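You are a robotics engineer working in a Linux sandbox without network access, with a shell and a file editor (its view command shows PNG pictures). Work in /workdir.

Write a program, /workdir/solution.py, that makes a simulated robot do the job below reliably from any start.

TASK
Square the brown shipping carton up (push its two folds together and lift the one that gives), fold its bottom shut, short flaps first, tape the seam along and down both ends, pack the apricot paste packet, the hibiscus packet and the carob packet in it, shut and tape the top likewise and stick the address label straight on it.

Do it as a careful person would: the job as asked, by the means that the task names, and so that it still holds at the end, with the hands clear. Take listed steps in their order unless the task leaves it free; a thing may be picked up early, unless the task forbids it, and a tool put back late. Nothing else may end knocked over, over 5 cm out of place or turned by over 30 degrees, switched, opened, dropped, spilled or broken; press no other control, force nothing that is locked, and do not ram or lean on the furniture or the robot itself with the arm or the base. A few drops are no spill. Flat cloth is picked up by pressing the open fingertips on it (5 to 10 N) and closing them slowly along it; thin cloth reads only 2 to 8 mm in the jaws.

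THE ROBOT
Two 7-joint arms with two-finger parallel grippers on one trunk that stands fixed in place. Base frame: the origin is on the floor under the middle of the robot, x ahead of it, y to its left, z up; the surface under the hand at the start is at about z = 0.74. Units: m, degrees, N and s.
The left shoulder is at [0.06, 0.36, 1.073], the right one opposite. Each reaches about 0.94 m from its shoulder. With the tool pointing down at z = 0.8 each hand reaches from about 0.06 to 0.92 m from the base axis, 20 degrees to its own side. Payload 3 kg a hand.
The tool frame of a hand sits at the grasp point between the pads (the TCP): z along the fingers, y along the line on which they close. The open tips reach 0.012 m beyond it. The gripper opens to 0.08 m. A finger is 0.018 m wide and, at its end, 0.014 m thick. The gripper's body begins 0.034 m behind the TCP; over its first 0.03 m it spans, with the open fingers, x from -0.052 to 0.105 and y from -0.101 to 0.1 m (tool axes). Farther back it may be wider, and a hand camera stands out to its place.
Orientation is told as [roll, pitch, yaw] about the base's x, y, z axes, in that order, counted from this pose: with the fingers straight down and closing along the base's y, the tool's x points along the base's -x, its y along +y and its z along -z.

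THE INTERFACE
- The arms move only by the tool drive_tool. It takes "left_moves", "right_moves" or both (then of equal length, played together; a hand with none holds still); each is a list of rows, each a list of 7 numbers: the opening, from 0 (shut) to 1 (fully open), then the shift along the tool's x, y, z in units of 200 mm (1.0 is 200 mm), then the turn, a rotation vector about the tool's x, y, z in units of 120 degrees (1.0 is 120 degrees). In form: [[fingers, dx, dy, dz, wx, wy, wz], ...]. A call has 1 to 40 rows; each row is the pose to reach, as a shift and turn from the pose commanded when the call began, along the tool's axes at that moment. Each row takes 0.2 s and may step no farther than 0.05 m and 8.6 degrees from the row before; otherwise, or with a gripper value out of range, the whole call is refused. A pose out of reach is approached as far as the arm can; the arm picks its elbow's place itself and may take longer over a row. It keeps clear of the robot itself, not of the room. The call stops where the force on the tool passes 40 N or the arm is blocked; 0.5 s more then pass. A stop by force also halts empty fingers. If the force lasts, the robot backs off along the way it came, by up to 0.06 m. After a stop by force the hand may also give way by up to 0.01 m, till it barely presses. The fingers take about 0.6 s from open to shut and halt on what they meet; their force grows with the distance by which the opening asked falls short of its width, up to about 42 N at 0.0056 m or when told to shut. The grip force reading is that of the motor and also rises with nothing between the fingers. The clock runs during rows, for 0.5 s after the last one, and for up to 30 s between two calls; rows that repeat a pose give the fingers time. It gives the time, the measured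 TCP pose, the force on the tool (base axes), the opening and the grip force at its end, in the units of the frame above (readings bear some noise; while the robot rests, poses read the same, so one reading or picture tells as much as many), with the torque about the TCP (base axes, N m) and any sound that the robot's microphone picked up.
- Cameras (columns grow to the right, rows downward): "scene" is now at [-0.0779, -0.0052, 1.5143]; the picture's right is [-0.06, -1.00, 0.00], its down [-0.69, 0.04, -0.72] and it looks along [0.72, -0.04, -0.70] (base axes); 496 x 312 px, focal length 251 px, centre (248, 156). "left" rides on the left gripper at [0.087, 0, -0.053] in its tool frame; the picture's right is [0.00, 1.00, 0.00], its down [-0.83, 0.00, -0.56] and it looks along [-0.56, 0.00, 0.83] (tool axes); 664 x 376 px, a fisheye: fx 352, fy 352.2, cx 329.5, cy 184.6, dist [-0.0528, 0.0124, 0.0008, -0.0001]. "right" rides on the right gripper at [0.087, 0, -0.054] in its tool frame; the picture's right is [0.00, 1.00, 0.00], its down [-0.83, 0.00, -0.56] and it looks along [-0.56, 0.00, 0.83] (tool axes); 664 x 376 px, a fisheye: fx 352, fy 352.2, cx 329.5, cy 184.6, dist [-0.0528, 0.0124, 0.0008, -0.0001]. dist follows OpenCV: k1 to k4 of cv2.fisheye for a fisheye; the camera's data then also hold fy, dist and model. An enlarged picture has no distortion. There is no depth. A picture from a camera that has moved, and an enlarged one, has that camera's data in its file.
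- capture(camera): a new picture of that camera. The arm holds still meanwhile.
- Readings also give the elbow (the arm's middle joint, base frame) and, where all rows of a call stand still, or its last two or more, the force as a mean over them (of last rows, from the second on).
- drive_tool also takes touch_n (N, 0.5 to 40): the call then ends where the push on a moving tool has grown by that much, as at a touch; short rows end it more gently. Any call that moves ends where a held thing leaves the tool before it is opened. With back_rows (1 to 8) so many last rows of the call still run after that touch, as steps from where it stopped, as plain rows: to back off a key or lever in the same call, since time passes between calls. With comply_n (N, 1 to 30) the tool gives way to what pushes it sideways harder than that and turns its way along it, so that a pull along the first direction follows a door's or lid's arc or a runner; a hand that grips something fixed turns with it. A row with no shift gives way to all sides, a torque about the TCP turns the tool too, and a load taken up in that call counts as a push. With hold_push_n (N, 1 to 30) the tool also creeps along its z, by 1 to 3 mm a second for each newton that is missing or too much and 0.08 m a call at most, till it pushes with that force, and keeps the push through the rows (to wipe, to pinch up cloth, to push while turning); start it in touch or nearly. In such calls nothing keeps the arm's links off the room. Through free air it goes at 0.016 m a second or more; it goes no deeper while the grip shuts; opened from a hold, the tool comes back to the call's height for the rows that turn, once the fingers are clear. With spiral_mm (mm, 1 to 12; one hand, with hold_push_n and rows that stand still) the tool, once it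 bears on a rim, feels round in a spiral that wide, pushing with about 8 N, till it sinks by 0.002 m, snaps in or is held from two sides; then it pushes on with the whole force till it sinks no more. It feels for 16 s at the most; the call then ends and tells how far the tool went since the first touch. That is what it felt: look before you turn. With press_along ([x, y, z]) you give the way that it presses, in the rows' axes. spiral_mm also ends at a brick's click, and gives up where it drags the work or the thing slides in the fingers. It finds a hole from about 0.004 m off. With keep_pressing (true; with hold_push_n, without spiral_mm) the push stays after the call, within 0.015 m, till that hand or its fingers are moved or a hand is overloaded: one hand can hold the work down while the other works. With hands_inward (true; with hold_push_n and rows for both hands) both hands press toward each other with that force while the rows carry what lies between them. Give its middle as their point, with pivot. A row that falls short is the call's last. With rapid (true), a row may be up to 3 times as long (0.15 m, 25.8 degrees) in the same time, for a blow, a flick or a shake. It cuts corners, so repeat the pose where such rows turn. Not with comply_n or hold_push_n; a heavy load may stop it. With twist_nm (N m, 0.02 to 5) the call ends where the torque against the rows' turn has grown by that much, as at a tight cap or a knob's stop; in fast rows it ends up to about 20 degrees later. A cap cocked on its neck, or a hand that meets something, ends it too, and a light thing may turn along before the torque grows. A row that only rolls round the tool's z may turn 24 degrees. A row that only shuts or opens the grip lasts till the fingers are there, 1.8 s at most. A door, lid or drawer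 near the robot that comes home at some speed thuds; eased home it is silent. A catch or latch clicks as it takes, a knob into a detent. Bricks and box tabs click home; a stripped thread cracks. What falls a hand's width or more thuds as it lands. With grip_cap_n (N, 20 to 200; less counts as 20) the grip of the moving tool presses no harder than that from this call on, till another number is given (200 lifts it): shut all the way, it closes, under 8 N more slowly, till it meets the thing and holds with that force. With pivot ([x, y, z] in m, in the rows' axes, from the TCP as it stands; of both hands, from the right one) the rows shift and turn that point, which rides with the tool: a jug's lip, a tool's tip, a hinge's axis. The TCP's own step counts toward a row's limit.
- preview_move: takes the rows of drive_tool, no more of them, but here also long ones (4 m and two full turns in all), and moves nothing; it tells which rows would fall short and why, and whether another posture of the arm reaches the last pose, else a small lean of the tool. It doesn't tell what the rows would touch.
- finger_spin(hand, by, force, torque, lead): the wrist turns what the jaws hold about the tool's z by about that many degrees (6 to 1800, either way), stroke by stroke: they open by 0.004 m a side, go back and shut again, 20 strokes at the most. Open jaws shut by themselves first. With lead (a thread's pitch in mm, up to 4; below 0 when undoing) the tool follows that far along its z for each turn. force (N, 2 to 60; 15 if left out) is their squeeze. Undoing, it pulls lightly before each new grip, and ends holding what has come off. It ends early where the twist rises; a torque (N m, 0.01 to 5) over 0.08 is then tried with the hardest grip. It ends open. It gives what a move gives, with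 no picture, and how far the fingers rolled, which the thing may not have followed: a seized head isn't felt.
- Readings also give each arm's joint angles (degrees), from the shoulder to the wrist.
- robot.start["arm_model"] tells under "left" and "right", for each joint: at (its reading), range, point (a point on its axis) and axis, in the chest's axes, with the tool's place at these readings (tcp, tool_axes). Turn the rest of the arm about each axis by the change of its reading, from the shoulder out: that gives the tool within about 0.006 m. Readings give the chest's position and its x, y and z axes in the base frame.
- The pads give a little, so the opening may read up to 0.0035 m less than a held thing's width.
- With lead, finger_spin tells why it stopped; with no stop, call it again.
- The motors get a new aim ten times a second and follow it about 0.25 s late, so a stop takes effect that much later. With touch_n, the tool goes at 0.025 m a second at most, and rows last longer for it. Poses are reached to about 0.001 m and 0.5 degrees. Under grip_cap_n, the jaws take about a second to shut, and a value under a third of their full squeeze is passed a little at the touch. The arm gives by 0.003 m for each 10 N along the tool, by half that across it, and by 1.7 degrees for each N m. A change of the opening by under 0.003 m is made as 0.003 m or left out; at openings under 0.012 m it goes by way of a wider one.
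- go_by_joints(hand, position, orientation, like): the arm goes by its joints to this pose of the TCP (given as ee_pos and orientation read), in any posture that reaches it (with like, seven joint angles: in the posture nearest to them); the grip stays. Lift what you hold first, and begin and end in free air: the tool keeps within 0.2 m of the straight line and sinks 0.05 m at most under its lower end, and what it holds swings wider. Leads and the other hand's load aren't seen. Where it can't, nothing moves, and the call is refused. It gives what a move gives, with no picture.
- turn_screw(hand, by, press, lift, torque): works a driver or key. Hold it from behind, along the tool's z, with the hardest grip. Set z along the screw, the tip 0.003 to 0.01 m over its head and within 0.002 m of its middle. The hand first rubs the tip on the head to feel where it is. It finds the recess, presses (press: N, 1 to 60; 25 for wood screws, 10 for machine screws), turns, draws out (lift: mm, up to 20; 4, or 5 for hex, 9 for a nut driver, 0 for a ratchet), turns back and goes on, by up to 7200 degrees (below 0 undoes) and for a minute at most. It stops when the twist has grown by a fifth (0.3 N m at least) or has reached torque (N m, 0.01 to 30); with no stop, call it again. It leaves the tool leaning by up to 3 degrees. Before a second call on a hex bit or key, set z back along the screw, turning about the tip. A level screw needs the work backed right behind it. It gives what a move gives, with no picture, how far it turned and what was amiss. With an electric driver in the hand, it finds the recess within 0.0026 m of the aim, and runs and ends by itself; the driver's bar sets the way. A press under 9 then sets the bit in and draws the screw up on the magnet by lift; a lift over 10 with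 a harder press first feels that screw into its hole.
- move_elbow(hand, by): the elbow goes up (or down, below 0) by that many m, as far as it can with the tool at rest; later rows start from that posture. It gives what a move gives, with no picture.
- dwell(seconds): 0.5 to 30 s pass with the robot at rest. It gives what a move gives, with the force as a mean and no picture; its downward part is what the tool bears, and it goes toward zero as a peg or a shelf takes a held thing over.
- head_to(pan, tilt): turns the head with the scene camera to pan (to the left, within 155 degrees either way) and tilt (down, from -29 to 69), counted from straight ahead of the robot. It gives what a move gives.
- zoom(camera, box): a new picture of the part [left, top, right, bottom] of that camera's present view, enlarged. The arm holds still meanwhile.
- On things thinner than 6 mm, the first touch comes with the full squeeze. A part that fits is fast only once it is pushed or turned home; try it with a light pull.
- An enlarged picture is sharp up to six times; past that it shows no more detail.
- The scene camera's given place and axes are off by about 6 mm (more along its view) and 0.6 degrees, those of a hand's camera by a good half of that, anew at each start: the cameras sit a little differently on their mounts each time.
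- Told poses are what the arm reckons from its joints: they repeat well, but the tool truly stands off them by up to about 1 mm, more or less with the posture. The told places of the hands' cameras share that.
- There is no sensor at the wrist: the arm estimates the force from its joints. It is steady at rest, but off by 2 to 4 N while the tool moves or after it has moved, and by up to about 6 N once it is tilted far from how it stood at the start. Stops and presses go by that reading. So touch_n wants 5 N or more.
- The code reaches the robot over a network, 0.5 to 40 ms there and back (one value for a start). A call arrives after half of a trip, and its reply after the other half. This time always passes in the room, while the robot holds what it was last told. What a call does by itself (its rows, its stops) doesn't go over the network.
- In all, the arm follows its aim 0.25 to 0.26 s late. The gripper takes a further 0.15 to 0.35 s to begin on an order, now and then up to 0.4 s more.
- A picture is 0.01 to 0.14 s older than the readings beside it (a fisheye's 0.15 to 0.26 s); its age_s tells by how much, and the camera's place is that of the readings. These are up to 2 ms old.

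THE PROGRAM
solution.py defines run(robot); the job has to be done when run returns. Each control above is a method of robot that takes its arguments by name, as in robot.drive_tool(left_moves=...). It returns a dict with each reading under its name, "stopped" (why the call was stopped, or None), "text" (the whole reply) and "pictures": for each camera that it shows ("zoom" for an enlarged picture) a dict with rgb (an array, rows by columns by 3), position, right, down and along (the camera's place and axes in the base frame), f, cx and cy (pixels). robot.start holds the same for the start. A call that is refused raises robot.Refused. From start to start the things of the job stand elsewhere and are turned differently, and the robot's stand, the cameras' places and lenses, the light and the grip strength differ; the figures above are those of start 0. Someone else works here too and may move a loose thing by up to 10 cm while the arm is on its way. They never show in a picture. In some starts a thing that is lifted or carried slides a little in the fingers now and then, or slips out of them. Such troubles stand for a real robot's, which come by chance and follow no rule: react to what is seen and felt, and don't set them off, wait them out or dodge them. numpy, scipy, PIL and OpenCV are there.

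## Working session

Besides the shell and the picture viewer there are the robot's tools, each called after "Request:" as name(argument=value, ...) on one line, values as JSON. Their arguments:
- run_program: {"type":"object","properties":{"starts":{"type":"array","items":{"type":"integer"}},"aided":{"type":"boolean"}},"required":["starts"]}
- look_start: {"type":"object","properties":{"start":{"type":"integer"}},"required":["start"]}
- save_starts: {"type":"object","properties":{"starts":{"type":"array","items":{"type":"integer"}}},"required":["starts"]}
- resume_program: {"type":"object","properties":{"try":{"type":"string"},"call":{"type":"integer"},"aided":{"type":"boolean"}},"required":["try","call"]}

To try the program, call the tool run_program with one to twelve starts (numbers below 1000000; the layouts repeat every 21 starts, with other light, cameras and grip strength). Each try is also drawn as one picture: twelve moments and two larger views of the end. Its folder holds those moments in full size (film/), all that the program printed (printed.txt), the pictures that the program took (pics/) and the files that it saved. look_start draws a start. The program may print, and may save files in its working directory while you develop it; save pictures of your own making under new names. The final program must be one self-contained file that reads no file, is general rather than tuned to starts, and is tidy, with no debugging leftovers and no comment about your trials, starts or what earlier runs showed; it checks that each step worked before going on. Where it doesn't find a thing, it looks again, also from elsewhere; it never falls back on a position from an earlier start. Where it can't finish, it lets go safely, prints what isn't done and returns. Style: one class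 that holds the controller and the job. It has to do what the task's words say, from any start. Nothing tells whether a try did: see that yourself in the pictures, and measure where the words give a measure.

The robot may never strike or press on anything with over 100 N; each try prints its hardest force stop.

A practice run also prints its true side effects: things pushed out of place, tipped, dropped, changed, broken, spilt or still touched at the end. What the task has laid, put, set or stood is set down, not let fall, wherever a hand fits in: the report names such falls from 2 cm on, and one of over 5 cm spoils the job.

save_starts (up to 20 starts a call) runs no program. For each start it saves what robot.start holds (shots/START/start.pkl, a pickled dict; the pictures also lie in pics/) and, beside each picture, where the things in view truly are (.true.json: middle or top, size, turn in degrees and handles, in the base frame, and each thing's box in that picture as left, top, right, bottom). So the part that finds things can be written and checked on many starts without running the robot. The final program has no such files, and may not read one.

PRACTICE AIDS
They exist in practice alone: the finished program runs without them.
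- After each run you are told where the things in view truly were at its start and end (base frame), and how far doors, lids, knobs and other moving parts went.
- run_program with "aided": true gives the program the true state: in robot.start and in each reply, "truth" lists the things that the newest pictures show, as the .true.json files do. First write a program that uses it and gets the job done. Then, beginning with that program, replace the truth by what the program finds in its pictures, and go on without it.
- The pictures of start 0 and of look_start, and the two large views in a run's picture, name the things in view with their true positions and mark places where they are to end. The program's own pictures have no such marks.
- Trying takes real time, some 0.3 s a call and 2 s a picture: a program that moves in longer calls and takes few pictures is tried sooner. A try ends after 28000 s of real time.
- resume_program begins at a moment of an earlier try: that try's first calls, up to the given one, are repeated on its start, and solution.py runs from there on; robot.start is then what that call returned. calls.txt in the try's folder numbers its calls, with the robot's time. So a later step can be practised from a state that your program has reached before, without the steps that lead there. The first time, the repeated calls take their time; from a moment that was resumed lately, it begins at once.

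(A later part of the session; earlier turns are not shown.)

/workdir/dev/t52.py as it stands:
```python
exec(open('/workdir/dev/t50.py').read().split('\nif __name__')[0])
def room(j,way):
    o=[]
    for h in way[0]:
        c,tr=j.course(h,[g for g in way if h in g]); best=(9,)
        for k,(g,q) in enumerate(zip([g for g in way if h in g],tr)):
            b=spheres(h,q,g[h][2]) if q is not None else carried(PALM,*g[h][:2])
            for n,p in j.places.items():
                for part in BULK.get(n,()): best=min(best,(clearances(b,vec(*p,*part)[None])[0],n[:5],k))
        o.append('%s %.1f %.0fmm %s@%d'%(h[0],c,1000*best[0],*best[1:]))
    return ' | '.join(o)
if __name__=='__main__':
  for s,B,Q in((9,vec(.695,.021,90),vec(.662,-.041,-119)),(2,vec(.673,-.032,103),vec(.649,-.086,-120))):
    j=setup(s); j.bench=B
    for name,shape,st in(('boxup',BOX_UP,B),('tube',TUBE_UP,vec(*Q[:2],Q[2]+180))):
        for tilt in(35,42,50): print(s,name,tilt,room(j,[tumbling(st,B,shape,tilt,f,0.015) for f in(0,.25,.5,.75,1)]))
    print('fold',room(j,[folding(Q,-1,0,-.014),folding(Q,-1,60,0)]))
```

```bash
cd /workdir && cat src/d_look.py && cat src/b_poses.py
```

```text
    # ---------------------------------------------------------------- looking

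    def blind(self, camera):
        """Spheres round the parts of the robot that a camera may have in view, and round the gun while it is held."""
        parts = [carried(fingers(self.aim[hand][2]), *self.pose(hand)) + (0, 0, 0, 0.004) if hand == camera else
                 spheres(hand, self.reading(hand, "joint angles"), self.aim[hand][2]) + (0, 0, 0, 0.015) for hand in HANDS]
        if self.has_gun("left"):
            parts.append(carried(GUN_IN_HAND, *self.pose("left")) + (0, 0, 0, 0.012))
        return np.vstack(parts)

    def shoot(self, camera, corners=None):
        """A new picture with what is needed to chart it; that of the head is enlarged round the given corners."""
        if camera in HANDS:
            self.wait(0.5)
            picture = self.robot.capture(camera=camera)["pictures"][camera]
        else:
            pixels = np.clip(project(self.head, corners), 0, self.head["rgb"].shape[1::-1])
            picture = shifted(self.robot.zoom(camera=camera, box=[int(v) for v in (*pixels.min(0), *pixels.max(0))])["pictures"]["zoom"], *self.skew)
        return picture, self.tint[camera], self.blind(camera), self.table

    def on_table(self, x, y):
        front, ahead = frame(*self.table)
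        return 0 < (vec(x, y, 0) - front) @ ahead < WORK_DEPTH and abs((vec(x, y, 0) - front) @ left_of(ahead)) < TABLE_WIDTH / 2

    def find_table(self, shots):
        views = [chart(*shot, vec(0.8, 0, TABLE), 1.2, 0.01) for shot in shots]
        rows, columns = np.nonzero(sum(view["table"] for view in views) > 0.5)
        if len(rows) < 1000:
            raise RuntimeError("the table is not in view")
        middle = views[0]["corner"] + 0.01 * vec(np.median(columns), np.median(rows), 0)
        fits = [fit(views, table_model, (*(middle - 0.35 * heading(yaw))[:2], yaw), (0.08, 0.08, 10)) for yaw in range(-60, 61, 30)]
        self.table = max(fits, key=lambda place: agreement(views, table_model(*place)))

    def choose_parks(self):
        """Finds each hand a place that is clear of the walls, of the other arm's work and of the head's view of the table's middle."""
        def cost(hand, goal):
            strain, (balls,) = self.sweep(hand, [goal])
            apart = math.dist(goal[hand][0][:2], middle[:2])
            return strain + self.crowding(balls, 0.05) + max(0, -gap(balls[6:], view)) / 0.01 + max(apart - 0.55, 10 * (0.55 - apart))

        front, ahead = frame(*self.table)
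        eye, middle = vec(*self.robot.start["pictures"]["scene"]["position"]), front + 0.2 * ahead + 0.05 * left_of(ahead) + 0.85 * Z
        view = np.array([(*(eye + (middle - eye) * f), 0.27 * f) for f in np.linspace(0.2, 1, 12)])
        for hand in HANDS:
            goals = [{hand: (SHOULDER[hand] + 0.42 * heading(bearing) + 0.05 * Z, leaning(ahead, 0, -1), 1.0)} for bearing in range(-60, 61, 5)]
            self.parks.update(min(goals, key=functools.partial(cost, hand)))
        self.robot.head_to(pan=yaw_of(middle - eye), tilt=42)
        self.head = self.robot.capture(camera="scene")["pictures"]["scene"]

    def spot(self, name, shot, centre, span, pitch):
        """How like a thing the best match in one picture is, and its place. A good match where it was seen last counts first."""
        model, colour, size, height = THINGS[name]
        views = [chart(*shot, flat(centre) + (TABLE + height) * Z, span, pitch)]
        fits = [fit(views, model, self.places[name])] if name in self.places else []
        if not fits or likeness(views, model(*fits[0])) < 0.45:
            fits += search(views, model, colour, size, self.on_table)
        return max(((likeness(views, model(*place)), place) for place in fits if abs(place - centre)[:2].max() < span - 0.04),
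                   key=lambda match: match[0], default=(-1, None))

    def survey(self, *names):
        """Looks for things from the parking places and, while one is missing, from along the table's edge."""
        front, ahead = frame(*self.table)
        self.park()
        shots = [self.shoot(hand) for hand in HANDS] + [self.shoot("scene", block(*self.table, (0.25, 0, 0.05), (0.25, 0.62, 0.05)))]
        viewpoints = [("left", 0.33), ("right", -0.3), ("left", 0.05), ("right", -0.05)]
        while True:
            for name in list(names):
                sightings = [self.spot(name, shot, front + 0.23 * ahead, 0.65, 0.003) for shot in shots]
                best, place = max(sightings, key=lambda sighting: sighting[0])
                if best > LIKE:
                    alike = [other for like, other in sightings if like > 0.7 * best and math.dist(other[:2], place[:2]) < 0.03]
                    self.places[name] = vec(*np.mean(alike, 0)[:2], place[2])
                    names = [other for other in names if other != name]
            if not names:
                return
            if not viewpoints:
                raise RuntimeError("not found: " + ", ".join(names))
            hand, side = viewpoints.pop(0)
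            self.swing_to(hand, self.hover({hand: (front + 0.08 * ahead + side * left_of(ahead), leaning(ahead, 0, -1), 1.0)}, 1.1))
            shots = [self.shoot(hand)]
            self.park(hand)

    def see_carton(self, model, *guesses):
        """The carton's place and shape in the head's picture, near one of the guesses or wherever it has got to."""
        x, y, yaw, *shape = guesses[0]
        shot = self.shoot("scene", block(x, y, 0, (0, 0, 0.12), (0.24, 0.28, 0.12)))
        views = [chart(*shot, vec(x, y, TABLE + 0.12), 0.35, 0.0015, blur=1.5)]
        fits = [fit(views, model, guess) for guess in guesses]
        if max(likeness(views, model(*values)) for values in fits) < 0.5:
            fits += search(views, model, "brown", 0.2, self.on_table, yaw + vec(-24, -12, 0, 12, 24), shape)
        values = max(fits, key=lambda values: agreement(views, model(*values)))
        if likeness(views, model(*values)) < 0.2:
            raise RuntimeError("the carton does not have the shape that it should")
        return values

    def see_flat(self, *guesses):
        self.park()
        self.places["carton"] = self.see_carton(flat_model, *guesses)
        return self.places["carton"]

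    def measure_box(self, place, short, long):
        """Measures the standing carton; the arguments tell where it is expected and how its flaps are bent."""
        values = self.see_carton(box_model(self.rim), (*place, min(short, 72), min(long, 72)))
        self.box, self.bends = values[:3], possible(self.rim, *values[3:])

    def see_box(self, place, short, long):
        self.park()
        self.measure_box(place, short, long)

    def see_label(self, model, place, height):
        """How like a model the head's picture is round a place, and the place that fits best."""
        shot = self.shoot("scene", block(*place, (0, 0, height), (0.14, 0.14, 0.04)))
        views = [chart(*shot, vec(*place[:2], TABLE + height), 0.15, 0.0012, blur=1.5)]
        found = fit(views, model, place, (0.005, 0.005, 3))
        return likeness(views, model(*found)), found

    def see_droop(self):
        """By how many degrees the gun's roller hangs down from the jaws, going by the handle in the hand's picture."""
        picture, tint, *_ = self.shoot("left")
        p, R = self.pose("left")
        back = GUN_AXES @ R.T
        view = chart(shifted(picture, back, GRIP - back @ p), tint, (), None, vec(-0.115, -0.022, 0.015), 0.04, 0.0002)
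        droop, sunk, *_ = fit([view], handle_model, (0, 0, 0, 0), (4, 0.004, 0.002, 3))
        return droop + math.degrees(sunk / (ROLLER - GRIP)[0])

    def measure_flat(self):
        """Measures the flat carton from two opposite sides, so that a hand camera's errors cancel, and sets the head right by it."""
        self.skew = np.eye(3), np.zeros(3)
        before = self.see_flat(self.places["carton"])
        centre = frame(*before)[0]
        hand = min(HANDS, key=lambda hand: np.linalg.norm(centre - SHOULDER[hand]))
        out = unit(flat(centre - SHOULDER[hand]))
        fits, slots = [], 0
        for d in (left_of(out), -left_of(out)):
            self.approach({hand: (centre - 0.08 * out - 0.11 * d + 1.02 * Z, leaning(d, 0, -1), 1.0)}, height=1.02)
            views = [chart(*self.shoot(hand), centre + (TABLE + 0.01) * Z, 0.3, 0.0012, blur=2)]
            fits.append(fit(views, flat_model, before))
            slots += agreement(views, slots_model(*fits[-1])) - agreement(views, slots_model(*fits[-1] + 180 * Z))
        after = self.see_flat(before)
        if math.dist(before[:2], after[:2]) > 0.012 or math.dist(fits[0][:2], fits[1][:2]) > 0.05:
            raise RuntimeError("the carton has moved")
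        seen, true = self.see_carton(flat_model, (*after, 0)), np.mean(fits, 0)
        spin = turn(Z, true[2] - seen[2])
        self.skew = spin, flat(true) - spin @ flat(seen) - Z * seen[3] / 1000
        self.places["carton"] = true + 180 * (slots < 0) * Z

    def reach_for(self, name, grasps):
        """Brings a hand close to a thing, looking at it from there until it is where it was thought; gives the easiest grasp."""
        for _ in range(4):
            place = self.places[name]
            choice = self.easiest(grasps(place), name, 0.5 * np.arange(len(grasps(place))))
            way = grasps(place)[choice]
            (hand,) = way[0]
            self.approach(*way)
            like, found = self.spot(name, self.shoot(hand), place, 0.22, 0.0012)
            if like > LIKE:
                found[2] = place[2] + wrap(found[2] - place[2], 180 if name in PACKETS else 360)
                self.places[name] = found
                if near(found, place, 0.02, 12):
                    return grasps(found)[choice][1:]
            else:
                self.survey(name)
        raise RuntimeError(f"the {name} was not where it had been seen")


# Goals of the hands: dicts from a hand to (position, axes, opening). A way is a list of goals.
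# A grasp is a way that begins where the hand looks at the thing and ends with the jaws shut on it and two goals that lift it.

LOW_RIM, HIGH_RIM = TABLE + WALL + BOARD, TABLE + WALL + FLAP
TIP, HEEL, TOE = vec(0, 0, 0.012), vec(-0.009, 0, 0.012), vec(0.009, 0, 0.012)

# The gun's frame: from the roll's middle along the handle to the head, to the left of that and up, as it lies.
ROLLER, GRIP, GUN_TILT = vec(0.104, -0.056, 0), vec(-0.064, -0.022, 0.007), 5
GUN = np.vstack([beads((-0.177, -0.022, 0), (-0.067, -0.022, 0), 4, 0.017), beads(ROLLER - 0.015 * Z, ROLLER + 0.015 * Z, 2, 0.015),
                 [(0.028 * cos(a), 0.028 * sin(a), 0, 0.033) for a in range(0, 360, 60)], (0.063, -0.041, 0, 0.028)])
GUN_AXES = axes(-X * sin(GUN_TILT) - Z * cos(GUN_TILT), -X)
GUN_IN_HAND = carried(GUN, -GRIP @ GUN_AXES, GUN_AXES.T)


def frame(x, y, yaw):
    return vec(x, y, 0), heading(yaw)


def pressing(hand, place, spin, lean):
    """Fingertips on the middle of the flat carton."""
    centre, u = frame(*place)
    return {hand: (*placing(centre + (TABLE + 0.004) * Z, leaning(turn(Z, spin) @ u, lean, -1), TOE if lean else TIP), 1.0)}


def folding(place, camera, angle, push, press=0.0):
    """The left hand behind the fold that stays down and the right hand on the other, the short walls raised by angle."""
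    middle, u = frame(*place)
    foot = middle + u * (run_in(angle) - HALF_FLAT) + TABLE * Z
    lean = np.interp(angle, (40, 68), (0, 23))
    p, R = placing(foot + push * u + (np.interp(angle, (25, 42), (0.001, 0.0028)) + 0.017 * sin(lean)) * Z, leaning(u, lean, -1), HEEL)
    body = p + R @ vec(-0.052, 0, -0.04) - foot
    p -= u * max(0, body @ u - body[2] * cos(angle) / max(sin(angle), 0.01) + BOARD - push)
    fold = foot + 2 * HALF_LONG * u + 2 * HALF_WIDE * (cos(angle) * u + sin(angle) * Z)
    fold += (0.0015 + 0.004 * max(0, cos(angle)) - press) * Z + (np.interp(angle, (60, 88), (0.018, -0.003)) - push) * u
    slanted = leaning(-u, np.interp(angle, (60, 90, 135), (8, 20, 35)), camera)
    return {"left": (p, R, 0.25), "right": (*placing(fold, slanted, HEEL if camera > 0 else TOE), 0.7)}


def between(start, end, f):
    return start + f * vec(*(end - start)[:2], wrap(end[2] - start[2]))


def near(place, other, distance, angle, period=360):
    return math.dist(place[:2], other[:2]) < distance and abs(wrap(place[2] - other[2], period)) < angle


def tumbling(start, end, shape, tilt, f, gap, lift=0.0):
    """Both hands on the carton's sides, the part f through a quarter turn that brings its near side up.

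    The yaws of start and end point to the left hand. The shape gives half the width between the hands, how far the
    carton reaches behind and below the fingertips, how far above its middle these are and the hands' lean.
    The hands point ahead by tilt at first."""
    half, back, below, above, lean = shape
    centre, k = frame(*between(start, end, f))
    centre -= left_of(k) * above * f
    d = -Z * cos(tilt - 90 * f) - left_of(k) * sin(tilt - 90 * f)
    centre[2] = TABLE + back * sin(90 * f) + below * cos(90 * f) + lift
    return {hand: (*placing(centre - n * (half + gap), axes(n * sin(lean) + d * cos(lean), d * sin(lean) - n * cos(lean)), HEEL), 0.6)
            for hand, n in (("left", -k), ("right", k))}


TUBE_UP = (HALF_LONG + BOARD, HALF_TUBE, 0.09, 0.0165, 50)
BOX_OVER = (HALF_WIDE + BOARD, HALF_LONG + BOARD, 0.1, 0, 55)
BOX_UP = (HALF_WIDE + BOARD, 0.075, HALF_LONG + BOARD, 0, 50)
TUMBLE_WAY = [(0, 0.015), (0.25, 0, 0.015), (0.5, 0, 0.015), (0.75, 0, 0.015), (1, 0.006), (1, 0.02, 0.025)]


def tucking(place, rim, along, up, jaws=1.0):
    """The inner finger of each hand at a short flap, so far inside and above its hinge."""
    centre, k = frame(*place)
    goals = {}
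    for hand, n in (("left", -k), ("right", k)):
        R = axes(n * sin(20) - Z * cos(20), left_of(k))
        finger = TIP + Y * (0.007 + 0.04 * jaws) * np.sign(R[:, 1] @ n)
        goals[hand] = (*placing(centre + n * (along - HALF_LONG) + Z * (rim - BOARD + up), R, finger), jaws)
    return goals


def closing(place, rim, bend, radius=None):
    """The hands on the outsides of the long flaps, which are bent inwards by bend."""
    centre, t = frame(*place)
    radius = radius or np.interp(bend, (45, 75), (0.059, 0.048))
    return {hand: (*placing(centre + n * (radius * sin(bend) - BOARD * cos(bend) - HALF_WIDE)
                            + Z * (rim + radius * cos(bend) + BOARD * sin(bend)), leaning(n, 38, -1), TOE if bend > 52 else HEEL), 0.7)
            for hand, n in (("left", -left_of(t)), ("right", left_of(t)))}


def holding(hand, place, back=0.0, up=0.0):
    """One hand's fingertips on both short flaps of the packed carton, close to the long flap on its own side."""
    centre, t = frame(*place)
    n = left_of(t) * (1 if hand == "right" else -1)
    return {hand: (*placing(centre + n * (0.028 - HALF_WIDE - back) + Z * (LOW_RIM - 0.006 + up), leaning(n, 12, -1), TIP), 1.0)}


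def spreading(place, half, bend):
    """The hands on the insides of the flaps that stand half from the centre, which are bent outwards by bend."""
    centre, k = frame(*place)
    hinge = LOW_RIM - BOARD * (half > HALF_WIDE)
    return {hand: (*placing(centre + n * (half + 0.052 * sin(bend)) + Z * (hinge + 0.052 * cos(bend)), leaning(-n, 22, -1), TOE), 0.6)
            for hand, n in (("left", k), ("right", -k))}


def sliding(hand, start, end, rim, side, bend, camera):
    """The way of a hand that slides the carton by the flap on the side so many degrees from the seam's direction,
    raising a flap that lies far out. The jaws are open at the first two goals and at the last."""
    def pinch(f, bend, jaws):
        centre, out = frame(*between(start, end, f) + side * Z)
        up, fingers = (Z * cos(angle) - out * sin(angle) for angle in (bend, raised))
        return {hand: (centre + out * (half + BOARD / 2) + Z * hinge + up * (FLAP - 0.014), axes(-fingers, camera * left_of(out)), jaws)}

    (half, hinge), raised = (HALF_WIDE, rim) if side % 180 else (HALF_LONG, rim - BOARD), max(bend, -25)
    return [moved(pinch(0, bend, 0.8), back=0.045), pinch(0, bend, 0.8), *(pinch(f, raised, 0.0) for f in np.linspace(0, 1, 9)),
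            moved(pinch(1, raised, 0.6), back=0.06)]


def gun_grasps(place):
    """The jaws slide along the handle up to the roll, rolled towards the robot as far as the reach demands.
    They lift the gun level."""
    def at(roll, ahead, up, jaws, aside=0.0):
        return {"left": (centre + R @ (GRIP + (ahead, aside, 0)) + (TABLE + 0.029 + up) * Z, R @ turn(X, roll) @ GUN_AXES, jaws)}

    def way(roll, loose):
        return [at(roll, -0.014, 0.08, 0.7), at(roll, -0.014, 0.035, 0.7), at(roll, -0.014, 0, 0.7), *[at(roll, -0.014, 0, loose)] * 5,
                at(roll, 0.016, 0, loose), at(roll, 0.014, 0, loose), at(roll, 0.014, 0, 0.0),
                at(roll, 0.014, 0.04, 0.0), at(0, 0.014, 0.09, 0.0, -0.207 * sin(roll))]

    centre, R = frame(*place)[0], turn(Z, place[2])
    return [way(roll, 0.35 + (roll / 65) ** 2) for roll in (0, 5, 10, 15, 20, 28, 35)]


def handle_model(droop, sunk, aside, swung):
    """The gun's handle, turned and shifted in the jaws, in the frame that the gun should have."""
    corners = CUBE * (0.064, 0.011, 0.0065) + (-0.126, -0.022, 0.0025) - GRIP
    return [("red", corners @ (turn(Z, swung) @ turn(Y, droop)).T + GRIP + (0, aside, -sunk))]


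def taping(place, top, s, h, lean, cant=0.0, aside=0.0, droop=0.0):
    """The gun with its roller s along the seam and h above the top, its handle leaning forwards and canted to the left.
    The hand makes up for the gun's droop in the jaws."""
    centre, t = frame(*place)
    a, b = -Z * cos(lean) - t * sin(lean), -t * cos(lean) + Z * sin(lean)
    R = turn(t, -cant) @ np.column_stack([a, b, np.cross(a, b)])
    return {"left": (centre + s * t + aside * left_of(t) + (top + h) * Z + R @ (GRIP - ROLLER), R @ turn(Y, -droop) @ GUN_AXES, 0.0)}


def steadying(place, top, s, spin, lean, camera, jaws=1.0):
    """The right hand's fingertips on the top, on both sides of the seam."""
    centre, t = frame(*place)
    R = leaning(turn(Z, spin) @ t, lean, camera)
    return {"right": (*placing(centre + s * t + top * Z, R, TIP - camera * 0.009 * sin(min(90, 4 * lean)) * X), jaws)}


def gun_way(lean, cant=0):
    """Points on the gun's way. The more it leans at the far end, the less its push prises the jaws apart there;
    canting it leaves the wrist more room for that."""
    return [(-0.03, 0.08, -10, 0, 0.22), (-0.15, 0.04, -25, 0, 0.1), (-0.143, -0.03, -37), (-0.12, 0.015, -25), (-0.075, 0.0125, -25),
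            (0.01, 0.0125, 15), (0.1, 0.0125, 50), (0.12, -0.012, lean, cant), (0.12, -0.044, lean, cant)]


AHEAD_OF_GUN = [(0.052, spin, lean, 1) for spin in (55, 45, 65) for lean in (45, 50)]
BEHIND_GUN = [(-0.055, spin, lean, -1) for spin in (0, 30, 60) for lean in (0, 20, 40)]


def packet_grasps(place, height):
    centre, along = frame(*place)
    goals = [{"left": (centre + (TABLE + TRAY + height - 0.006) * Z, turn(along, roll) @ leaning(way * along, 20), 0.85)}
             for roll in (0, 6, -6) for way in (1, -1)]
    return [[moved(goal, 0.04 * Z, 0.04), moved(goal, back=0.035), goal, *(moved(goal, h * Z, jaws=0.0) for h in (0, 0.02, 0.05))] for goal in goals]


def packing(place, along, roll, height):
    centre, k = frame(*place)
    across = -left_of(k)
    return {"left": (centre + along * k + 0.008 * across + (TABLE + height) * Z, turn(across, roll) @ leaning(across, 20), 0.0)}


OPEN_FLAPS = (0, 0, 0.12, HALF_LONG + 0.057, HALF_WIDE + 0.057, 0.03)
SLOTS = {"apricot paste packet": (-0.056, -25, 0.06), "hibiscus packet": (0.0, 0, 0.074), "carob packet": (0.058, 25, 0.068)}


def label_grasp(bend, d, lean):
    """The jaws round the label's free third, which begins at bend."""
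    return {"right": (*placing(bend, axes(d * sin(lean) - Z * cos(lean), left_of(d)), (0, 0, 0.033)), 0.0)}


def label_grasps(place):
    middle, d = frame(*place)
    goal = label_grasp(middle - d * LABEL_LONG / 6 + (TABLE + FEEDER) * Z, d, 55)
    return [[moved(goal, 0.04 * Z, 0.04, 0.8), moved(goal, -0.04 * d, jaws=0.8), goal, moved(goal, 0.03 * d + 0.075 * Z), moved(goal, 0.02 * d + 0.13 * Z)]]


def labelling(place, slope):
    """The label with its far edge on the top and the rest sloping up to the jaws."""
    centre, t = frame(*place)
    edge = centre + t * LABEL_LONG / 2 + (LOW_RIM + 0.0005) * Z
    return label_grasp(edge + (LABEL_LONG * 2 / 3 + 0.001 * (1 - slope / 45)) * (Z * sin(slope) - t * cos(slope)), t, 45 + slope / 3)


def dabbing(hand, place, s, up):
    """A hand with its lower fingertip s along the label and so far above it."""
    centre, t = frame(*place)
    R = axes(t * sin(30) - Z * cos(30), left_of(t))
    return {hand: (*placing(centre + s * t + (LOW_RIM + up) * Z, R, TIP - 0.02 * Y * np.sign(R[2, 1])), 0.16)}


def only(hand, goals):
    return {hand: goals[hand]}


def moved(goals, by=0.0, back=0.0, jaws=None):
    """The same goals shifted, drawn back along the fingers or with another opening."""
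    return {hand: (p + by - back * R[:, 2], R, opening if jaws is None else jaws) for hand, (p, R, opening) in goals.items()}


def legs(way, step, swing):
    """A way cut into straight legs of so many m and degrees at most."""
    path = way[:1]
    for goal in way[1:]:
        moves = {hand: (p, R, goal[hand][0] - p, Rotation.from_matrix(R.T @ goal[hand][1]).as_rotvec()) for hand, (p, R, _) in path[-1].items()}
        count = max(math.ceil(max(1, np.linalg.norm(shift) / step, math.degrees(np.linalg.norm(w)) / swing)) for _, _, shift, w in moves.values())
        path += [{hand: (p + shift * f, R @ Rotation.from_rotvec(w * f).as_matrix(), goal[hand][2]) for hand, (p, R, shift, w) in moves.items()}
                 for f in np.arange(1, count + 1) / count]
    return path
```

View /workdir/runs/096_start38/pics/545_right.png

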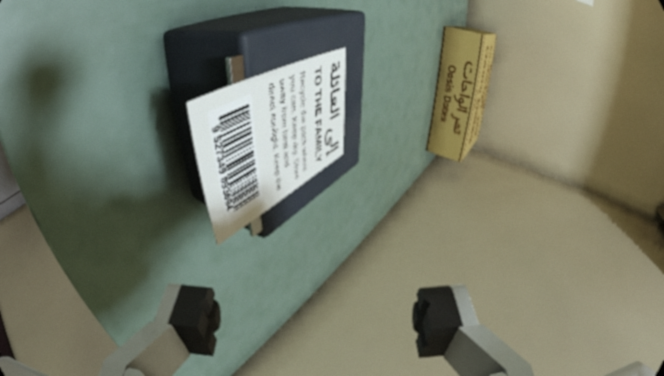

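```bash
cd /workdir && cat src/a_see.py; cat dev/t68.py; grep -h "SPOT label" runs/09[0-6]_start*/log.txt | awk '{print}' | head -80
```

```text
TABLE, TABLE_WIDTH, TABLE_DEPTH, WORK_DEPTH = 0.74, 1.25, 0.85, 0.46
HALF_LONG, HALF_WIDE, WALL, FLAP, BOARD = 0.105, 0.07, 0.101, 0.07, 0.0035
HALF_FLAT, HALF_TUBE = HALF_LONG + HALF_WIDE, WALL / 2 + FLAP
LABEL_LONG, LABEL_WIDE, FEEDER, TRAY = 0.114, 0.076, 0.075, 0.004
CUBE = np.array([(x, y, z) for x in (-1, 1) for y in (-1, 1) for z in (-1, 1)], float)

# Colours as log(red / green), log(blue / green) and log(brightness), each counted from the table's own.
PALETTE = {"table": [(0, 0, 0), (0, -0.02, -0.6)],
           "grey": [(0.15, 0.08, -0.15), (0.15, 0.07, 0.5)],
           "dark": [(0.09, 0.15, -0.75), (0.12, 0.05, -1.4)],
           "brown": [(0.36, -0.26, -0.1), (0.5, -0.5, -0.2), (0.48, -0.3, -0.8)],
           "orange": [(0.64, -1.1, -0.4), (0.62, -0.85, -0.45)],
           "red": [(1.35, -0.1, -0.6), (1.0, 0.12, -0.5)]}

# Colours as ranges of the first two, for things that have to be told from duller surroundings of the same hue.
RANGES = {"amber": ((0.4, -2), (1.0, -0.52)), "crimson": ((0.58, -0.14), (3, 1)), "cocoa": ((0.31, -0.52), (0.75, -0.04))}


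def project(picture, points):
    d = points - picture["position"]
    x, y, z = d @ picture["right"], d @ picture["down"], d @ picture["along"]
    scale = 1 / np.maximum(z, 1e-3)
    if picture.get("model") == "fisheye":
        r = np.hypot(x, y) + 1e-9
        angle = np.arctan2(r, z)
        scale = angle * np.polyval([*picture["dist"][::-1], 1], angle ** 2) / r
    return np.stack([picture["cx"] + picture["f"] * x * scale, picture["cy"] + picture.get("fy", picture["f"]) * y * scale], -1)


def shifted(picture, R, by):
    """The same picture with its camera turned by R about the origin and then moved."""
    return {**picture, **{key: R @ picture[key] for key in ("right", "down", "along")}, "position": R @ picture["position"] + by}


def tints(rgb):
    logs = np.log(cv2.GaussianBlur(rgb.astype(np.float32), (0, 0), 0.9) + 5)
    return np.dstack([logs[..., 0] - logs[..., 1], logs[..., 2] - logs[..., 1], logs.mean(2)])


def table_tint(picture):
    """The table is the largest greenish surface in view."""
    pixels = tints(picture["rgb"]).reshape(-1, 3)
    pixels = pixels[(pixels[:, 2] > 3.6) & (pixels[:, 1] < 0.15)]
    tint = np.median(pixels[pixels[:, 0] < np.percentile(pixels[:, 0], 4)], 0)
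    for _ in range(4):
        tint = np.median(pixels[np.hypot(*(pixels - tint)[:, :2].T) < 0.07], 0)
    return tint


def chart(picture, tint, blind, table, centre, span, pitch, blur=0.1):
    """A picture redrawn on the level plane through centre: for each colour +1 where it shows, -1 where another does,
    and 0 where nothing is seen, the spheres in blind are in the way or the view passes in front of the table."""
    steps, eye = np.arange(-span, span, pitch), np.asarray(picture["position"])
    points = centre + steps[None, :, None] * X + steps[:, None, None] * Y
    pixels = project(picture, points).astype(np.float32)
    seen = cv2.remap(np.ones(picture["rgb"].shape[:2], np.float32), pixels, None, cv2.INTER_NEAREST)
    rays = (points - eye) / np.linalg.norm(points - eye, axis=2, keepdims=True)
    for *ball, radius in blind:
        seen[rays @ (ball - eye) > math.sqrt(max(1e-6, (ball - eye) @ (ball - eye) - radius ** 2))] = 0
    if table is not None:
        seen[(eye + rays * (TABLE - eye[2]) / rays[..., 2:] - table) @ heading(table[2]) < -0.01] = 0
    shades = cv2.remap(tints(picture["rgb"]), pixels, None, cv2.INTER_LINEAR) - np.float32(tint)
    apart = {colour: np.min([np.linalg.norm((shades - np.float32(sample)) * np.float32((1, 1, 0.3)), axis=2)
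                             for sample in samples], 0) for colour, samples in PALETTE.items()}
    best, second = np.sort(list(apart.values()), 0)[:2]
    view = {colour: seen * cv2.GaussianBlur(np.tanh((np.where(d > best, best, second) - d) / 0.06), (0, 0), blur) for colour, d in apart.items()}
    for colour, (low, high) in RANGES.items():
        inside = np.minimum(shades[..., :2] - np.float32(low), np.float32(high) - shades[..., :2]).min(2)
        view[colour] = seen * cv2.morphologyEx(np.tanh(inside / 0.04), cv2.MORPH_CLOSE, np.ones((5 if pitch < 0.002 else 1,) * 2))
    view["pale"] = -np.maximum(view["dark"], view["table"])
    view["card"] = np.maximum(view["brown"], view["orange"])
    view["blank"] = -np.maximum(view["card"], view["table"])
    view["table"] = np.maximum(view["table"], -0.1)
    view["crack"] = seen * np.maximum(0, cv2.GaussianBlur(shades[..., 2], (0, 0), 0.006 / pitch) - shades[..., 2])
    return {"eye": eye, "corner": centre - (span, span, 0), "pitch": pitch, "seen": seen, **view}


def stencils(view, parts):
    """For each colour the pixels of a chart that convex parts (colour, corners) cover; later parts hide earlier ones."""
    canvas, colours = np.zeros(view["seen"].shape, np.uint8), list(dict(parts))
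    for colour, corners in parts:
        rays = corners - view["eye"]
        cast = view["eye"] - view["corner"] + rays * ((view["corner"][2] - view["eye"][2]) / rays[:, 2:])
        outline = cv2.convexHull(np.round(cast[:, :2] * 16 / view["pitch"]).astype(np.int32))
        cv2.fillConvexPoly(canvas, outline, 1 + colours.index(colour), shift=4)
    return {colour: (canvas == 1 + k).view(np.uint8) for k, colour in enumerate(colours)}


def agreement(views, parts):
    """The area over which the charts show the parts' colours, less that over which they show others."""
    return sum(cv2.mean(view[colour], mask)[0] * cv2.countNonZero(mask) * view["pitch"] ** 2
               for view in views for colour, mask in stencils(view, parts).items())


def likeness(views, parts):
    """1 where the parts show in their colours and those end at their edges, 0 or less where they don't show."""
    score = seen = whole = 0
    for view in views:
        rim = np.ones((1 + 2 * round(0.01 / view["pitch"]),) * 2, np.uint8)
        for colour, mask in stencils(view, parts).items():
            inside, around = mask > 0, cv2.dilate(mask, rim) > mask
            score += view[colour][inside].sum() - (view[colour] + view["seen"])[around].sum() * inside.sum() / max(1, around.sum())
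            seen += view["seen"][inside].sum()
            whole += inside.sum() / len(views)
    return score / max(seen, 0.6 * whole, 1)


def descend(cost, guess, steps, tries=400):
    """The values near a guess at which a cost is least."""
    steps = np.asarray(steps, float)
    for scale in (1, 0.4):
        simplex = np.vstack([guess, guess + scale * np.diag(steps)]) / steps
        guess = steps * minimize(lambda values: cost(*values * steps), simplex[0], method="Nelder-Mead",
                                 options={"initial_simplex": simplex, "xatol": 0.02, "fatol": 1e9, "maxfev": tries}).x
    return guess


def fit(views, model, guess, steps=(0.01, 0.01, 5, 12, 12)):
    return descend(lambda *values: -agreement(views, model(*values)), vec(*guess), steps[:len(guess)])


def search(views, model, colour, size, allowed, yaws=range(0, 360, 10), extra=()):
    """Fits of a model to the likeliest patches of a colour that are about size across; allowed(x, y) tells where."""
    def turned(x, y, *_):
        return max(((x, y, yaw, *extra) for yaw in yaws), key=lambda seed: agreement(views, model(*seed)))

    pitch, corner = views[0]["pitch"], views[0]["corner"]
    patches = np.maximum(sum(view[colour] for view in views) / np.maximum(1, sum(view["seen"] for view in views)), 0)
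    patches = cv2.GaussianBlur(patches, (0, 0), size / pitch / 3) - cv2.GaussianBlur(patches, (0, 0), size / pitch)
    rows, columns = np.nonzero((patches == cv2.dilate(patches, np.ones((9, 9)))) & (patches > 0.03))
    peaks = [corner[:2] + pitch * vec(columns[k], rows[k]) for k in np.argsort(-patches[rows, columns])]
    seeds = [turned(*peak) for peak in [peak for peak in peaks if allowed(*peak)][:8]]
    seeds.sort(key=lambda seed: -likeness(views, model(*seed)))
    return [fit(views, model, turned(*fit(views, model, seed))) for seed in seeds[:3]]


def block(x, y, yaw, middle, half):
    """Corners of a block whose middle is given in the frame that stands on the table at x, y, turned by yaw."""
    return vec(x, y, TABLE) + (CUBE * half + middle) @ turn(Z, yaw).T


def outline(place, half):
    """Points round a rectangle just over the table, as spheres of no size."""
    corners = block(*place, (0, 0, 0.01), (*half, 0))[[0, 2, 6, 4]]
    return np.vstack([beads(a, b, 15, 0) for a, b in zip(corners, np.roll(corners, 1, 0))])


def disc(x, y, radius, low, high):
    return np.array([(x + radius * cos(a), y + radius * sin(a), TABLE + z) for a in range(0, 360, 20) for z in (low, high)])


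def table_model(x, y, yaw):
    """x, y: the middle of the front edge; yaw: from there to the back."""
    return [("table", block(x, y, yaw, (TABLE_DEPTH / 2, 0, -0.01), (TABLE_DEPTH / 2, TABLE_WIDTH / 2, 0.01)))]


def flat_model(x, y, yaw, raised_mm=0.0):
    return [("brown", block(x, y, yaw, (0, 0, 0.006 + raised_mm / 1000), (*half, 0.006)))
            for half in ((HALF_FLAT, WALL / 2), (HALF_FLAT - 0.005, HALF_TUBE - 0.001))]


def slots_model(x, y, yaw):
    """The slots between the upper layer's flaps: they lie nearer to the fold that stays on the table."""
    return [("crack", block(x, y, yaw, (HALF_WIDE - HALF_LONG, side * 0.085, 0.011), (0.007, 0.03, 0))) for side in (-1, 1)]


def run_in(angle):
    """How far the fold that stays down is pushed along the table while the short walls rise by angle."""
    return min(0.08, 2 * HALF_WIDE * (1 - cos(angle)))


def tube_model(x, y, yaw, angle):
    """x, y, yaw: the place of the flat carton from which the tube would have been raised."""
    angle = min(angle, 120)
    bottom = block(x, y, yaw, (run_in(angle) - HALF_WIDE, 0, 0), (HALF_LONG + 0.002, HALF_TUBE - 0.001, 0))
    return [("brown", np.vstack([bottom, bottom + 2 * HALF_WIDE * (heading(yaw) * cos(angle) + Z * sin(angle)) + 2 * BOARD * Z]))]


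def possible(rim, *bends):
    """The nearest bends that the flaps can have: those of the bottom, which is up at the higher rim, are never spread."""
    return np.clip(bends, 0 if rim > TABLE + WALL + FLAP / 2 else -60, 90)


def box_model(rim):
    """The carton standing up to rim, its short and long flaps bent inwards from upright by so many degrees."""
    def model(x, y, yaw, *bends):
        half_height, (short, long) = (rim - TABLE) / 2, possible(rim, *bends)
        parts = [block(x, y, yaw, (0, 0, half_height), (HALF_LONG + BOARD, HALF_WIDE + BOARD, half_height))]
        for side in range(4):
            half, width, bend = (HALF_WIDE, HALF_LONG, long) if side % 2 else (HALF_LONG, HALF_WIDE, short)
            out = heading(yaw + 90 * side)
            up = Z * cos(bend) - out * sin(bend)
            parts.append(vec(x, y, rim) + out * (half + BOARD / 2) + up * FLAP / 2
                         + CUBE @ [up * FLAP / 2, left_of(out) * width, np.cross(up, left_of(out)) * BOARD / 2])
        return [("card", part) for part in parts]
    return model


def gun_model(x, y, yaw):
    """x, y: the middle of the roll; yaw: from the handle to the head."""
    return [("red", block(x, y, yaw, (-0.126, -0.022, 0.029), (0.064, 0.011, 0.015))),
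            ("orange", disc(x, y, 0.053, 0.025, 0.053)), ("red", disc(x, y, 0.036, 0.056, 0.058))]


def label_model(x, y, yaw):
    """x, y: the middle of the label; yaw: from its free end to the feeder's back."""
    return [("dark", block(x, y, yaw, (0.028, 0, FEEDER / 2), (0.052, 0.056, FEEDER / 2))),
            ("pale", block(x, y, yaw, (0.003, 0, FEEDER), (LABEL_LONG / 2 + 0.003, LABEL_WIDE / 2 + 0.002, 0)))]


def stuck_label_model(x, y, yaw):
    return [("blank", block(x, y, yaw, (0, 0, WALL + BOARD), (LABEL_LONG / 2, LABEL_WIDE / 2, 0)))]


def packet_model(colour, length, width, height):
    return lambda x, y, yaw: [(colour, block(x, y, yaw, (0, 0, TRAY + height / 2), (length / 2, width / 2, height / 2)))]


LIKE = 0.25

PACKETS = {"apricot paste packet": ("amber", 0.112, 0.052, 0.03), "hibiscus packet": ("crimson", 0.1, 0.052, 0.04),
           "carob packet": ("cocoa", 0.09, 0.05, 0.036)}

# For each thing its model and the colour, size and height of the patch that gives it away.
THINGS = {"carton": (flat_model, "brown", 0.25, 0.01), "label": (label_model, "grey", 0.08, FEEDER), "tape gun": (gun_model, "red", 0.07, 0.058),
          **{name: (packet_model(colour, *size), colour, 0.06, size[2]) for name, (colour, *size) in PACKETS.items()}}

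# The blocks that things take up.
BULK = {"label": [(0.028, 0, 0, 0.057, 0.06, FEEDER), (0, 0, FEEDER, 0.057, 0.042, 0)], "tray": [(0, 0, 0, 0.135, 0.075, 0.012)],
        "tape gun": [(0.03, -0.008, 0, 0.087, 0.062, 0.058), (-0.12, -0.022, 0, 0.07, 0.011, 0.044)],
        **{name: [(0, 0, 0, length / 2, width / 2, TRAY + height)] for name, (_, length, width, height) in PACKETS.items()}}
exec(open('/workdir/dev/t56.py').read())
import json,glob
from PIL import Image
def loadpic(f):
    d=json.load(open(f[:-4]+'.json')); d={k:(np.array(v) if isinstance(v,list) else v) for k,v in d.items()}; d['rgb']=np.array(Image.open(f).convert('RGB')); return d
def shots(run):
    pk=sorted(glob.glob('/workdir/runs/%s/shot*.pkl'%run)); pics=[f for f in sorted(glob.glob('/workdir/runs/%s/pics/*.png'%run)) if not f.endswith('scene.png') and '/000_' not in f]
    for a,b in zip(pk,pics):
        s=pickle.load(open(a,'rb')); p=loadpic(b)
        if s['camera']=='scene': p=shifted(p,*s['skew'])
        s['shot']=(p,s['tint'],s['blind'],s['table']); s['file']=b; yield s
if __name__=='__main__':
  for run in sys.argv[2:]:
    out=[]
    for s in shots(run):
        if 'measure_flat' in s['where'] and s['camera']!='scene':
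            T=s['T']['C']; t=flat(T['centre'])+0.07*heading(T['yaw']); before=s['places']['carton']
            v=[chart(*s['shot'],frame(*before)[0]+(TABLE+0.01)*Z,0.3,0.0012,blur=2)]
            f=fit(v,flat_model,before); out.append('%s'%np.round((1000*(f-t)[:2]),1))
        if 'find_things' in s['where']: break
    print(run,*out)
   SPOT label -0.58 [387 569 170] err [-415 404 -41]
   SPOT label 0.55 [801 167 32] err [-1 2 1]
   SPOT label 0.70 [808 164 31] err [6 -1 0]
   SPOT label -0.71 [636 303 328] err [-53 663 -32]
   SPOT label 0.56 [692 -360 -1] err [3 -0 -1]
   SPOT label 0.55 [685 -365 -2] err [-4 -5 -2]
   SPOT label 0.69 [688 -363 0] err [-1 -3 0]
   SPOT label -0.06 [942 144 112] err [282 465 78]
   SPOT label 0.73 [655 -322 35] err [-5 -1 1]
   SPOT label 0.68 [651 -325 35] err [-9 -4 1]
   SPOT label -0.43 [318 637 306] err [-484 526 68]
   SPOT label 0.62 [802 110 58] err [-0 -1 -0]
   SPOT label 0.57 [800 104 56] err [-2 -7 -2]
   SPOT label -0.53 [657 379 96] err [7 689 -58]
   SPOT label 0.67 [638 -312 333] err [-12 -2 -1]
   SPOT label 0.63 [643 -309 334] err [-7 1 -0]
   SPOT label -0.00 [954 45 0] err [265 455 0]
   SPOT label 0.55 [686 -418 -1] err [-3 -8 -1]
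   SPOT label 0.65 [681 -415 -0] err [-8 -5 -0]
   SPOT label 0.39 [764 -374 154] err [61 -42 -2]
   SPOT label 0.54 [698 -333 335] err [-5 -1 -1]
   SPOT label 0.71 [697 -335 336] err [-6 -3 0]
   SPOT label -0.72 [981 -170 322] err [292 240 -38]
   SPOT label 0.59 [684 -415 1] err [-5 -5 1]
   SPOT label 0.62 [686 -416 0] err [-3 -6 0]
   SPOT label 0.62 [683 -407 0] err [-6 3 0]
   SPOT label -0.60 [671 255 260] err [-19 680 56]
   SPOT label 0.74 [682 -427 24] err [-8 -2 0]
   SPOT label 0.61 [684 -429 23] err [-6 -4 -1]
   SPOT label 0.69 [683 -422 24] err [-7 3 -0]
   SPOT label -0.44 [299 661 310] err [-525 494 -82]
   SPOT label 0.61 [826 171 32] err [2 4 -0]
   SPOT label 0.77 [824 162 31] err [0 -5 -1]
   SPOT label -0.19 [961 -32 43] err [339 346 52]
   SPOT label 0.59 [615 -383 350] err [-7 -5 -1]
   SPOT label 0.65 [614 -385 350] err [-8 -7 -1]
   SPOT label 0.51 [616 -377 351] err [-6 2 -0]
   SPOT label -0.29 [943 -20 46] err [295 367 61]
   SPOT label 0.58 [639 -386 344] err [-9 1 -1]
   SPOT label 0.52 [640 -388 344] err [-8 -1 -1]
   SPOT label 0.71 [648 -380 346] err [-0 7 1]
   SPOT label -0.53 [383 588 211] err [-419 423 0]
   SPOT label 0.64 [801 166 32] err [-1 1 1]
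   SPOT label 0.71 [808 165 31] err [6 -0 0]
   SPOT label -0.20 [949 86 40] err [301 429 41]
   SPOT label 0.63 [647 -342 -0] err [-1 1 1]
   SPOT label 0.58 [648 -348 -2] err [-0 -5 -1]
   SPOT label -0.00 [1032 70 -3] err [372 391 -37]
   SPOT label 0.73 [655 -322 35] err [-5 -1 1]
   SPOT label 0.66 [649 -324 32] err [-11 -3 -2]
   SPOT label -0.27 [956 -31 44] err [311 403 20]
   SPOT label 0.54 [642 -434 24] err [-3 0 -0]
   SPOT label 0.65 [637 -442 24] err [-8 -8 -0]
   SPOT label -0.24 [333 624 221] err [-469 513 -17]
   SPOT label 0.69 [801 110 56] err [-1 -1 -2]
   SPOT label 0.58 [801 107 56] err [-1 -4 -2]
   SPOT label -0.49 [657 383 100] err [7 693 -54]
   SPOT label 0.73 [638 -313 333] err [-12 -3 -1]
   SPOT label 0.66 [641 -309 334] err [-9 1 0]
   SPOT label 0.40 [764 -374 154] err [61 -42 -2]
   SPOT label 0.61 [698 -333 335] err [-5 -1 -1]
   SPOT label 0.75 [696 -333 336] err [-7 -1 -0]
   SPOT label -0.46 [333 621 305] err [-469 457 -86]
   SPOT label 0.73 [793 153 30] err [-9 -11 -1]
   SPOT label 0.69 [804 163 30] err [2 -1 -1]
   SPOT label -0.45 [347 620 308] err [-477 453 -84]
   SPOT label 0.71 [817 157 33] err [-7 -10 1]
   SPOT label 0.55 [821 159 30] err [-3 -8 -2]
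   SPOT label -0.39 [339 615 306] err [-485 448 -86]
   SPOT label 0.59 [826 170 33] err [2 3 1]
   SPOT label 0.78 [823 158 30] err [-1 -9 -2]
   SPOT label -0.74 [676 396 -0] err [39 847 -17]
   SPOT label 0.20 [634 -449 17] err [-3 2 -0]
   SPOT label 0.62 [631 -458 18] err [-6 -7 1]
   SPOT label 0.64 [638 -451 18] err [1 0 1]
   SPOT label -0.57 [385 569 170] err [-417 404 -41]
   SPOT label 0.61 [801 167 32] err [-1 2 1]
   SPOT label 0.71 [807 165 31] err [5 -0 0]
   SPOT label 0.67 [804 161 34] err [-1 0 1]
   SPOT label -0.78 [631 239 335] err [-50 668 -33]
```

```bash
cd /workdir && cat dev/t56.py; cat dev/dbg.py | head -150; ls runs/096_start38/*.pkl | head -3; ls runs/096_start38/*.pkl | wc -l
```

```text
exec(open('/workdir/dev/t52.py').read().split('\nif __name__')[0])
def restore(run,k):
    j=setup(int(run.split('start')[1])%21); j.__dict__.update(pickle.load(open('/workdir/runs/%s/state%02d.pkl'%(run,k),'rb'))); return j
np.set_printoptions(precision=3,suppress=True,linewidth=200)


# ---- development helpers
import sys, pickle, copy, traceback, time as _time
class Slow(BaseException): pass
_LOG=open('log.txt','w')
def log(*a): _LOG.write(' '.join(str(x) for x in a)+'\n'); _LOG.flush()
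def truth(out): return {t['name'].replace('brown shipping carton','C').strip():t for t in out.get('truth',[])}
def fmt(a,k=1,n=0): return '['+' '.join('%.*f'%(n,x*k) for x in a)+']'
def where():
    f=sys._getframe(); names=[]
    while f:
        n=f.f_code.co_name
        if n not in ('where','f','<module>','<listcomp>','<genexpr>','<lambda>','<dictcomp>','run','drive','move'): names.append(n)
        if n=='drive': break
        f=f.f_back
    return '.'.join(names[::-1])
def true_place(T,name):
    k={'carton':'C','label':'address label','tape gun':'red tape gun'}.get(name,name)
    if k not in T: return None
    c=vec(*T[k]['centre']); y=T[k]['yaw']; a=heading(y)
    if name=='carton': c=c+0.07*a
    if name=='label': y+=90
    if name=='tape gun': c=c+0.037*a+0.006*left_of(a)
    return vec(c[0],c[1],y)
class Spy:
    def __init__(s,r): s.r=r; s.start=r.start; s.Refused=r.Refused; s.n=0; s.T=truth(r.start); s.t=r.start["time"]; s.slow=0; s.patience=2500; s.tell=4
    def __getattr__(s,name):
        def f(**kw):
            s.n+=1; t0=_time.time()
            try: o=getattr(s.r,name)(**kw)
            except s.Refused as e:
                log('#%d'%s.n,where(),name,'REFUSED',str(e)[:200])
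                if _time.time()-t0>200: log('   NOTE SLOW',s.n,_time.time()-t0); raise Slow
                raise
            dt=_time.time()-t0; rt=max(1,o.get('time',s.t)-s.t); s.t=o.get('time',s.t)
            if dt>20+12*rt:
                log('   NOTE SLOW',s.n,'%.0f s for %.1f'%(dt,rt)); s.slow+=dt
                if s.slow>s.patience: raise Slow
            s.T.update(truth(o)); T=truth(o); line='#%d t%.0f %s %s'%(s.n,o.get('time',-1),where(),name[:2])+(' REAL%.0f'%dt if dt>s.tell+3*rt else '')
            for h in HANDS:
                if h+'_moves' in kw or kw.get('hand')==h: line+=' | %s%s F%s T%s o%.1f q%s'%(h[0].upper(),fmt(o[h+'_ee_pos'],1000),fmt(o[h+'_wrist_force']),fmt(o[h+'_torque'],1,2),1000*o[h+'_opening'],fmt(o[h+'_joint angles']))
            line+=' || '+' '.join('%s=%.0f'%(''.join(w[0] for w in n.split()[1:]),t['now']) for n,t in sorted(T.items()) if 'now' in t and abs(t['now'])>1.5 and 'back wall' not in n)
            if 'C' in T: line+=' C%s y%.0f t%s'%(fmt(T['C']['centre'],1000),T['C']['yaw'],T['C']['tilt'])
            if 'left_opening' in o and o['left_grip_force']>8 and o['left_opening']>0.01:
                Rh=Rotation.from_euler('xyz',o['left_orientation'],degrees=True).as_matrix()@TOOL_DOWN
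                for n,t in T.items():
                    d=Rh.T@(vec(*t.get('centre',(0,0,0)))-o['left_ee_pos'])
                    if (n=='red tape gun' and np.linalg.norm(d)<0.12) or (n.endswith('packet') and np.linalg.norm(d)<0.04): line+=' HELD '+n[:5]+fmt(d,1000)+'g%.0f'%o['left_grip_force']+' tilt%s/%.0f'%(t['tilt'],math.degrees(math.acos(min(1,(Rh@GUN_AXES.T)[2,2]))))
            log(line)
            note=[l[:200] for l in o['text'].split('\n') if name in('drive_tool','go_by_joints','dwell') and not l.startswith(('left_','right_','time','chest','head','truth','left joints','right joints','stops so far','hardest press'))]
            if note: log('   NOTE',s.n,note)
            return o
        return f
class Dev(Job):
    def __init__(s,robot): super().__init__(Spy(robot)); s.k=0; s.dump=[]
    def shoot(s,camera,corners=None):
        shot=super().shoot(camera,corners); s.k+=1
        pickle.dump({'n':s.robot.n,'camera':camera,'where':where(),'tint':shot[1],'blind':shot[2],'skew':s.skew,'T':s.robot.T,'table':s.table,'places':dict(s.places),'rim':s.rim,'box':s.box,'bends':s.bends},open('shot%03d.pkl'%s.robot.n,'wb')); return shot
    def spot(s,name,shot,centre,span,pitch):
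        like,p=super().spot(name,shot,centre,span,pitch); t=true_place(s.robot.T,name)
        log('   SPOT',name,'%.2f'%like,p is not None and fmt(p*(1000,1000,1)),'err',None if t is None or p is None else fmt((*1000*(p-t)[:2],wrap(p[2]-t[2],180)))); return like,p
    def see_carton(s,model,*guess):
        global likeness
        keep=likeness
        def spy(*a): s.like=keep(*a); return s.like
        likeness=spy
        try: v=super().see_carton(model,*guess)
        finally: likeness=keep
        T=s.robot.T; t=None
        if 'C' in T:
            c=flat(T['C']['centre']); u=heading(T['C']['yaw']); n=left_of(u)
            t=c+0.07*u if model is flat_model else c+u*(0.07-run_in(v[3])) if model is tube_model else c+n*0.0718*np.sign(n@(flat(v[:3])-c))
        log('   SEE',model.__name__,'%.2f'%s.like,fmt(v[:2],1000),fmt(v[2:]),'err',t is not None and fmt((*1000*(v[:2]-t[:2]),wrap(v[2]-T['C']['yaw'],180)),1,1)); return v
    def see_label(s,model,place,height):
        like,p=super().see_label(model,place,height); t=true_place(s.robot.T,'label')
        log('   LABEL',model.__name__,'%.2f'%like,'off',fmt((p-place)*(1000,1000,1),1,1),'true off',t is not None and fmt((*1000*(t-place)[:2],wrap(t[2]-place[2],180)),1,1)); return like,p
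    def best_gun_way(s,top):
        w=super().best_gun_way(top); log('   WAY',w[-1][2:],'grip %.1f'%s.reading('left','grip_force')); return w
    def see_droop(s):
        v=super().see_droop(); log('   SAG %.1f'%v); return v
    def measure_flat(s):
        super().measure_flat(); t=true_place(s.robot.T,'carton'); p=s.places['carton']
        log('   FLAT',fmt(p*(1000,1000,1)),'skew',fmt(s.skew[1]+s.skew[0]@flat(p)-flat(p),1000,1),'%.1f'%yaw_of(s.skew[0][:,0]),'err',t is not None and fmt((*1000*(p-t)[:2],wrap(p[2]-t[2])),1,1))
    def best_place(s,costs,yaws):
        p=super().best_place(costs,yaws); log('   PLAN',costs.__name__,fmt(p*(1000,1000,1)),fmt(costs(p),1,1),s.gun_way and 'far %.0f'%s.gun_way[-1][2]); return p
    KEEP=('gun_way','homes','aim','tint','places','parks','load','table','head','bench','berth','dock','box','bends','skew','rim','taped','creased')
    def back_off(s):
        try: super().back_off()
        except Exception as e: log('BACKOFF FAILED',repr(e)); raise
    def drive(s,first=0,last=99,tries=2):
        class Stop(Exception): pass
        def wrapped(k,what,step):
            n=[0]
            def f():
                if not n[0]: pickle.dump({'n':s.robot.n,'time':s.state['time'],**{a:copy.deepcopy(getattr(s,a)) for a in s.KEEP}},open('state%02d.pkl'%k,'wb'))
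                n[0]+=1; log('STEP',k,what,'at call',s.robot.n,'t=%.0f'%s.state['time'])
                try: step()
                except (RuntimeError,s.robot.Refused) as e:
                    log('FAILED',k,repr(e),'|',' < '.join('%s:%d'%(f.name,f.lineno) for f in traceback.extract_tb(e.__traceback__)[::-1]))
                    if n[0]>=tries: print('GAVE UP',k,what,e); raise Stop
                    raise
            return what,f
        steps=[wrapped(k,*x) for k,x in list(enumerate(s.steps()))[first:last]]; s.steps=lambda:list(steps)
        try: s.work(); log('DONE t=%.0f'%s.state['time'])
        except (Stop,Slow): pass
runs/096_start38/shot007.pkl
runs/096_start38/shot009.pkl
runs/096_start38/shot010.pkl
76
```

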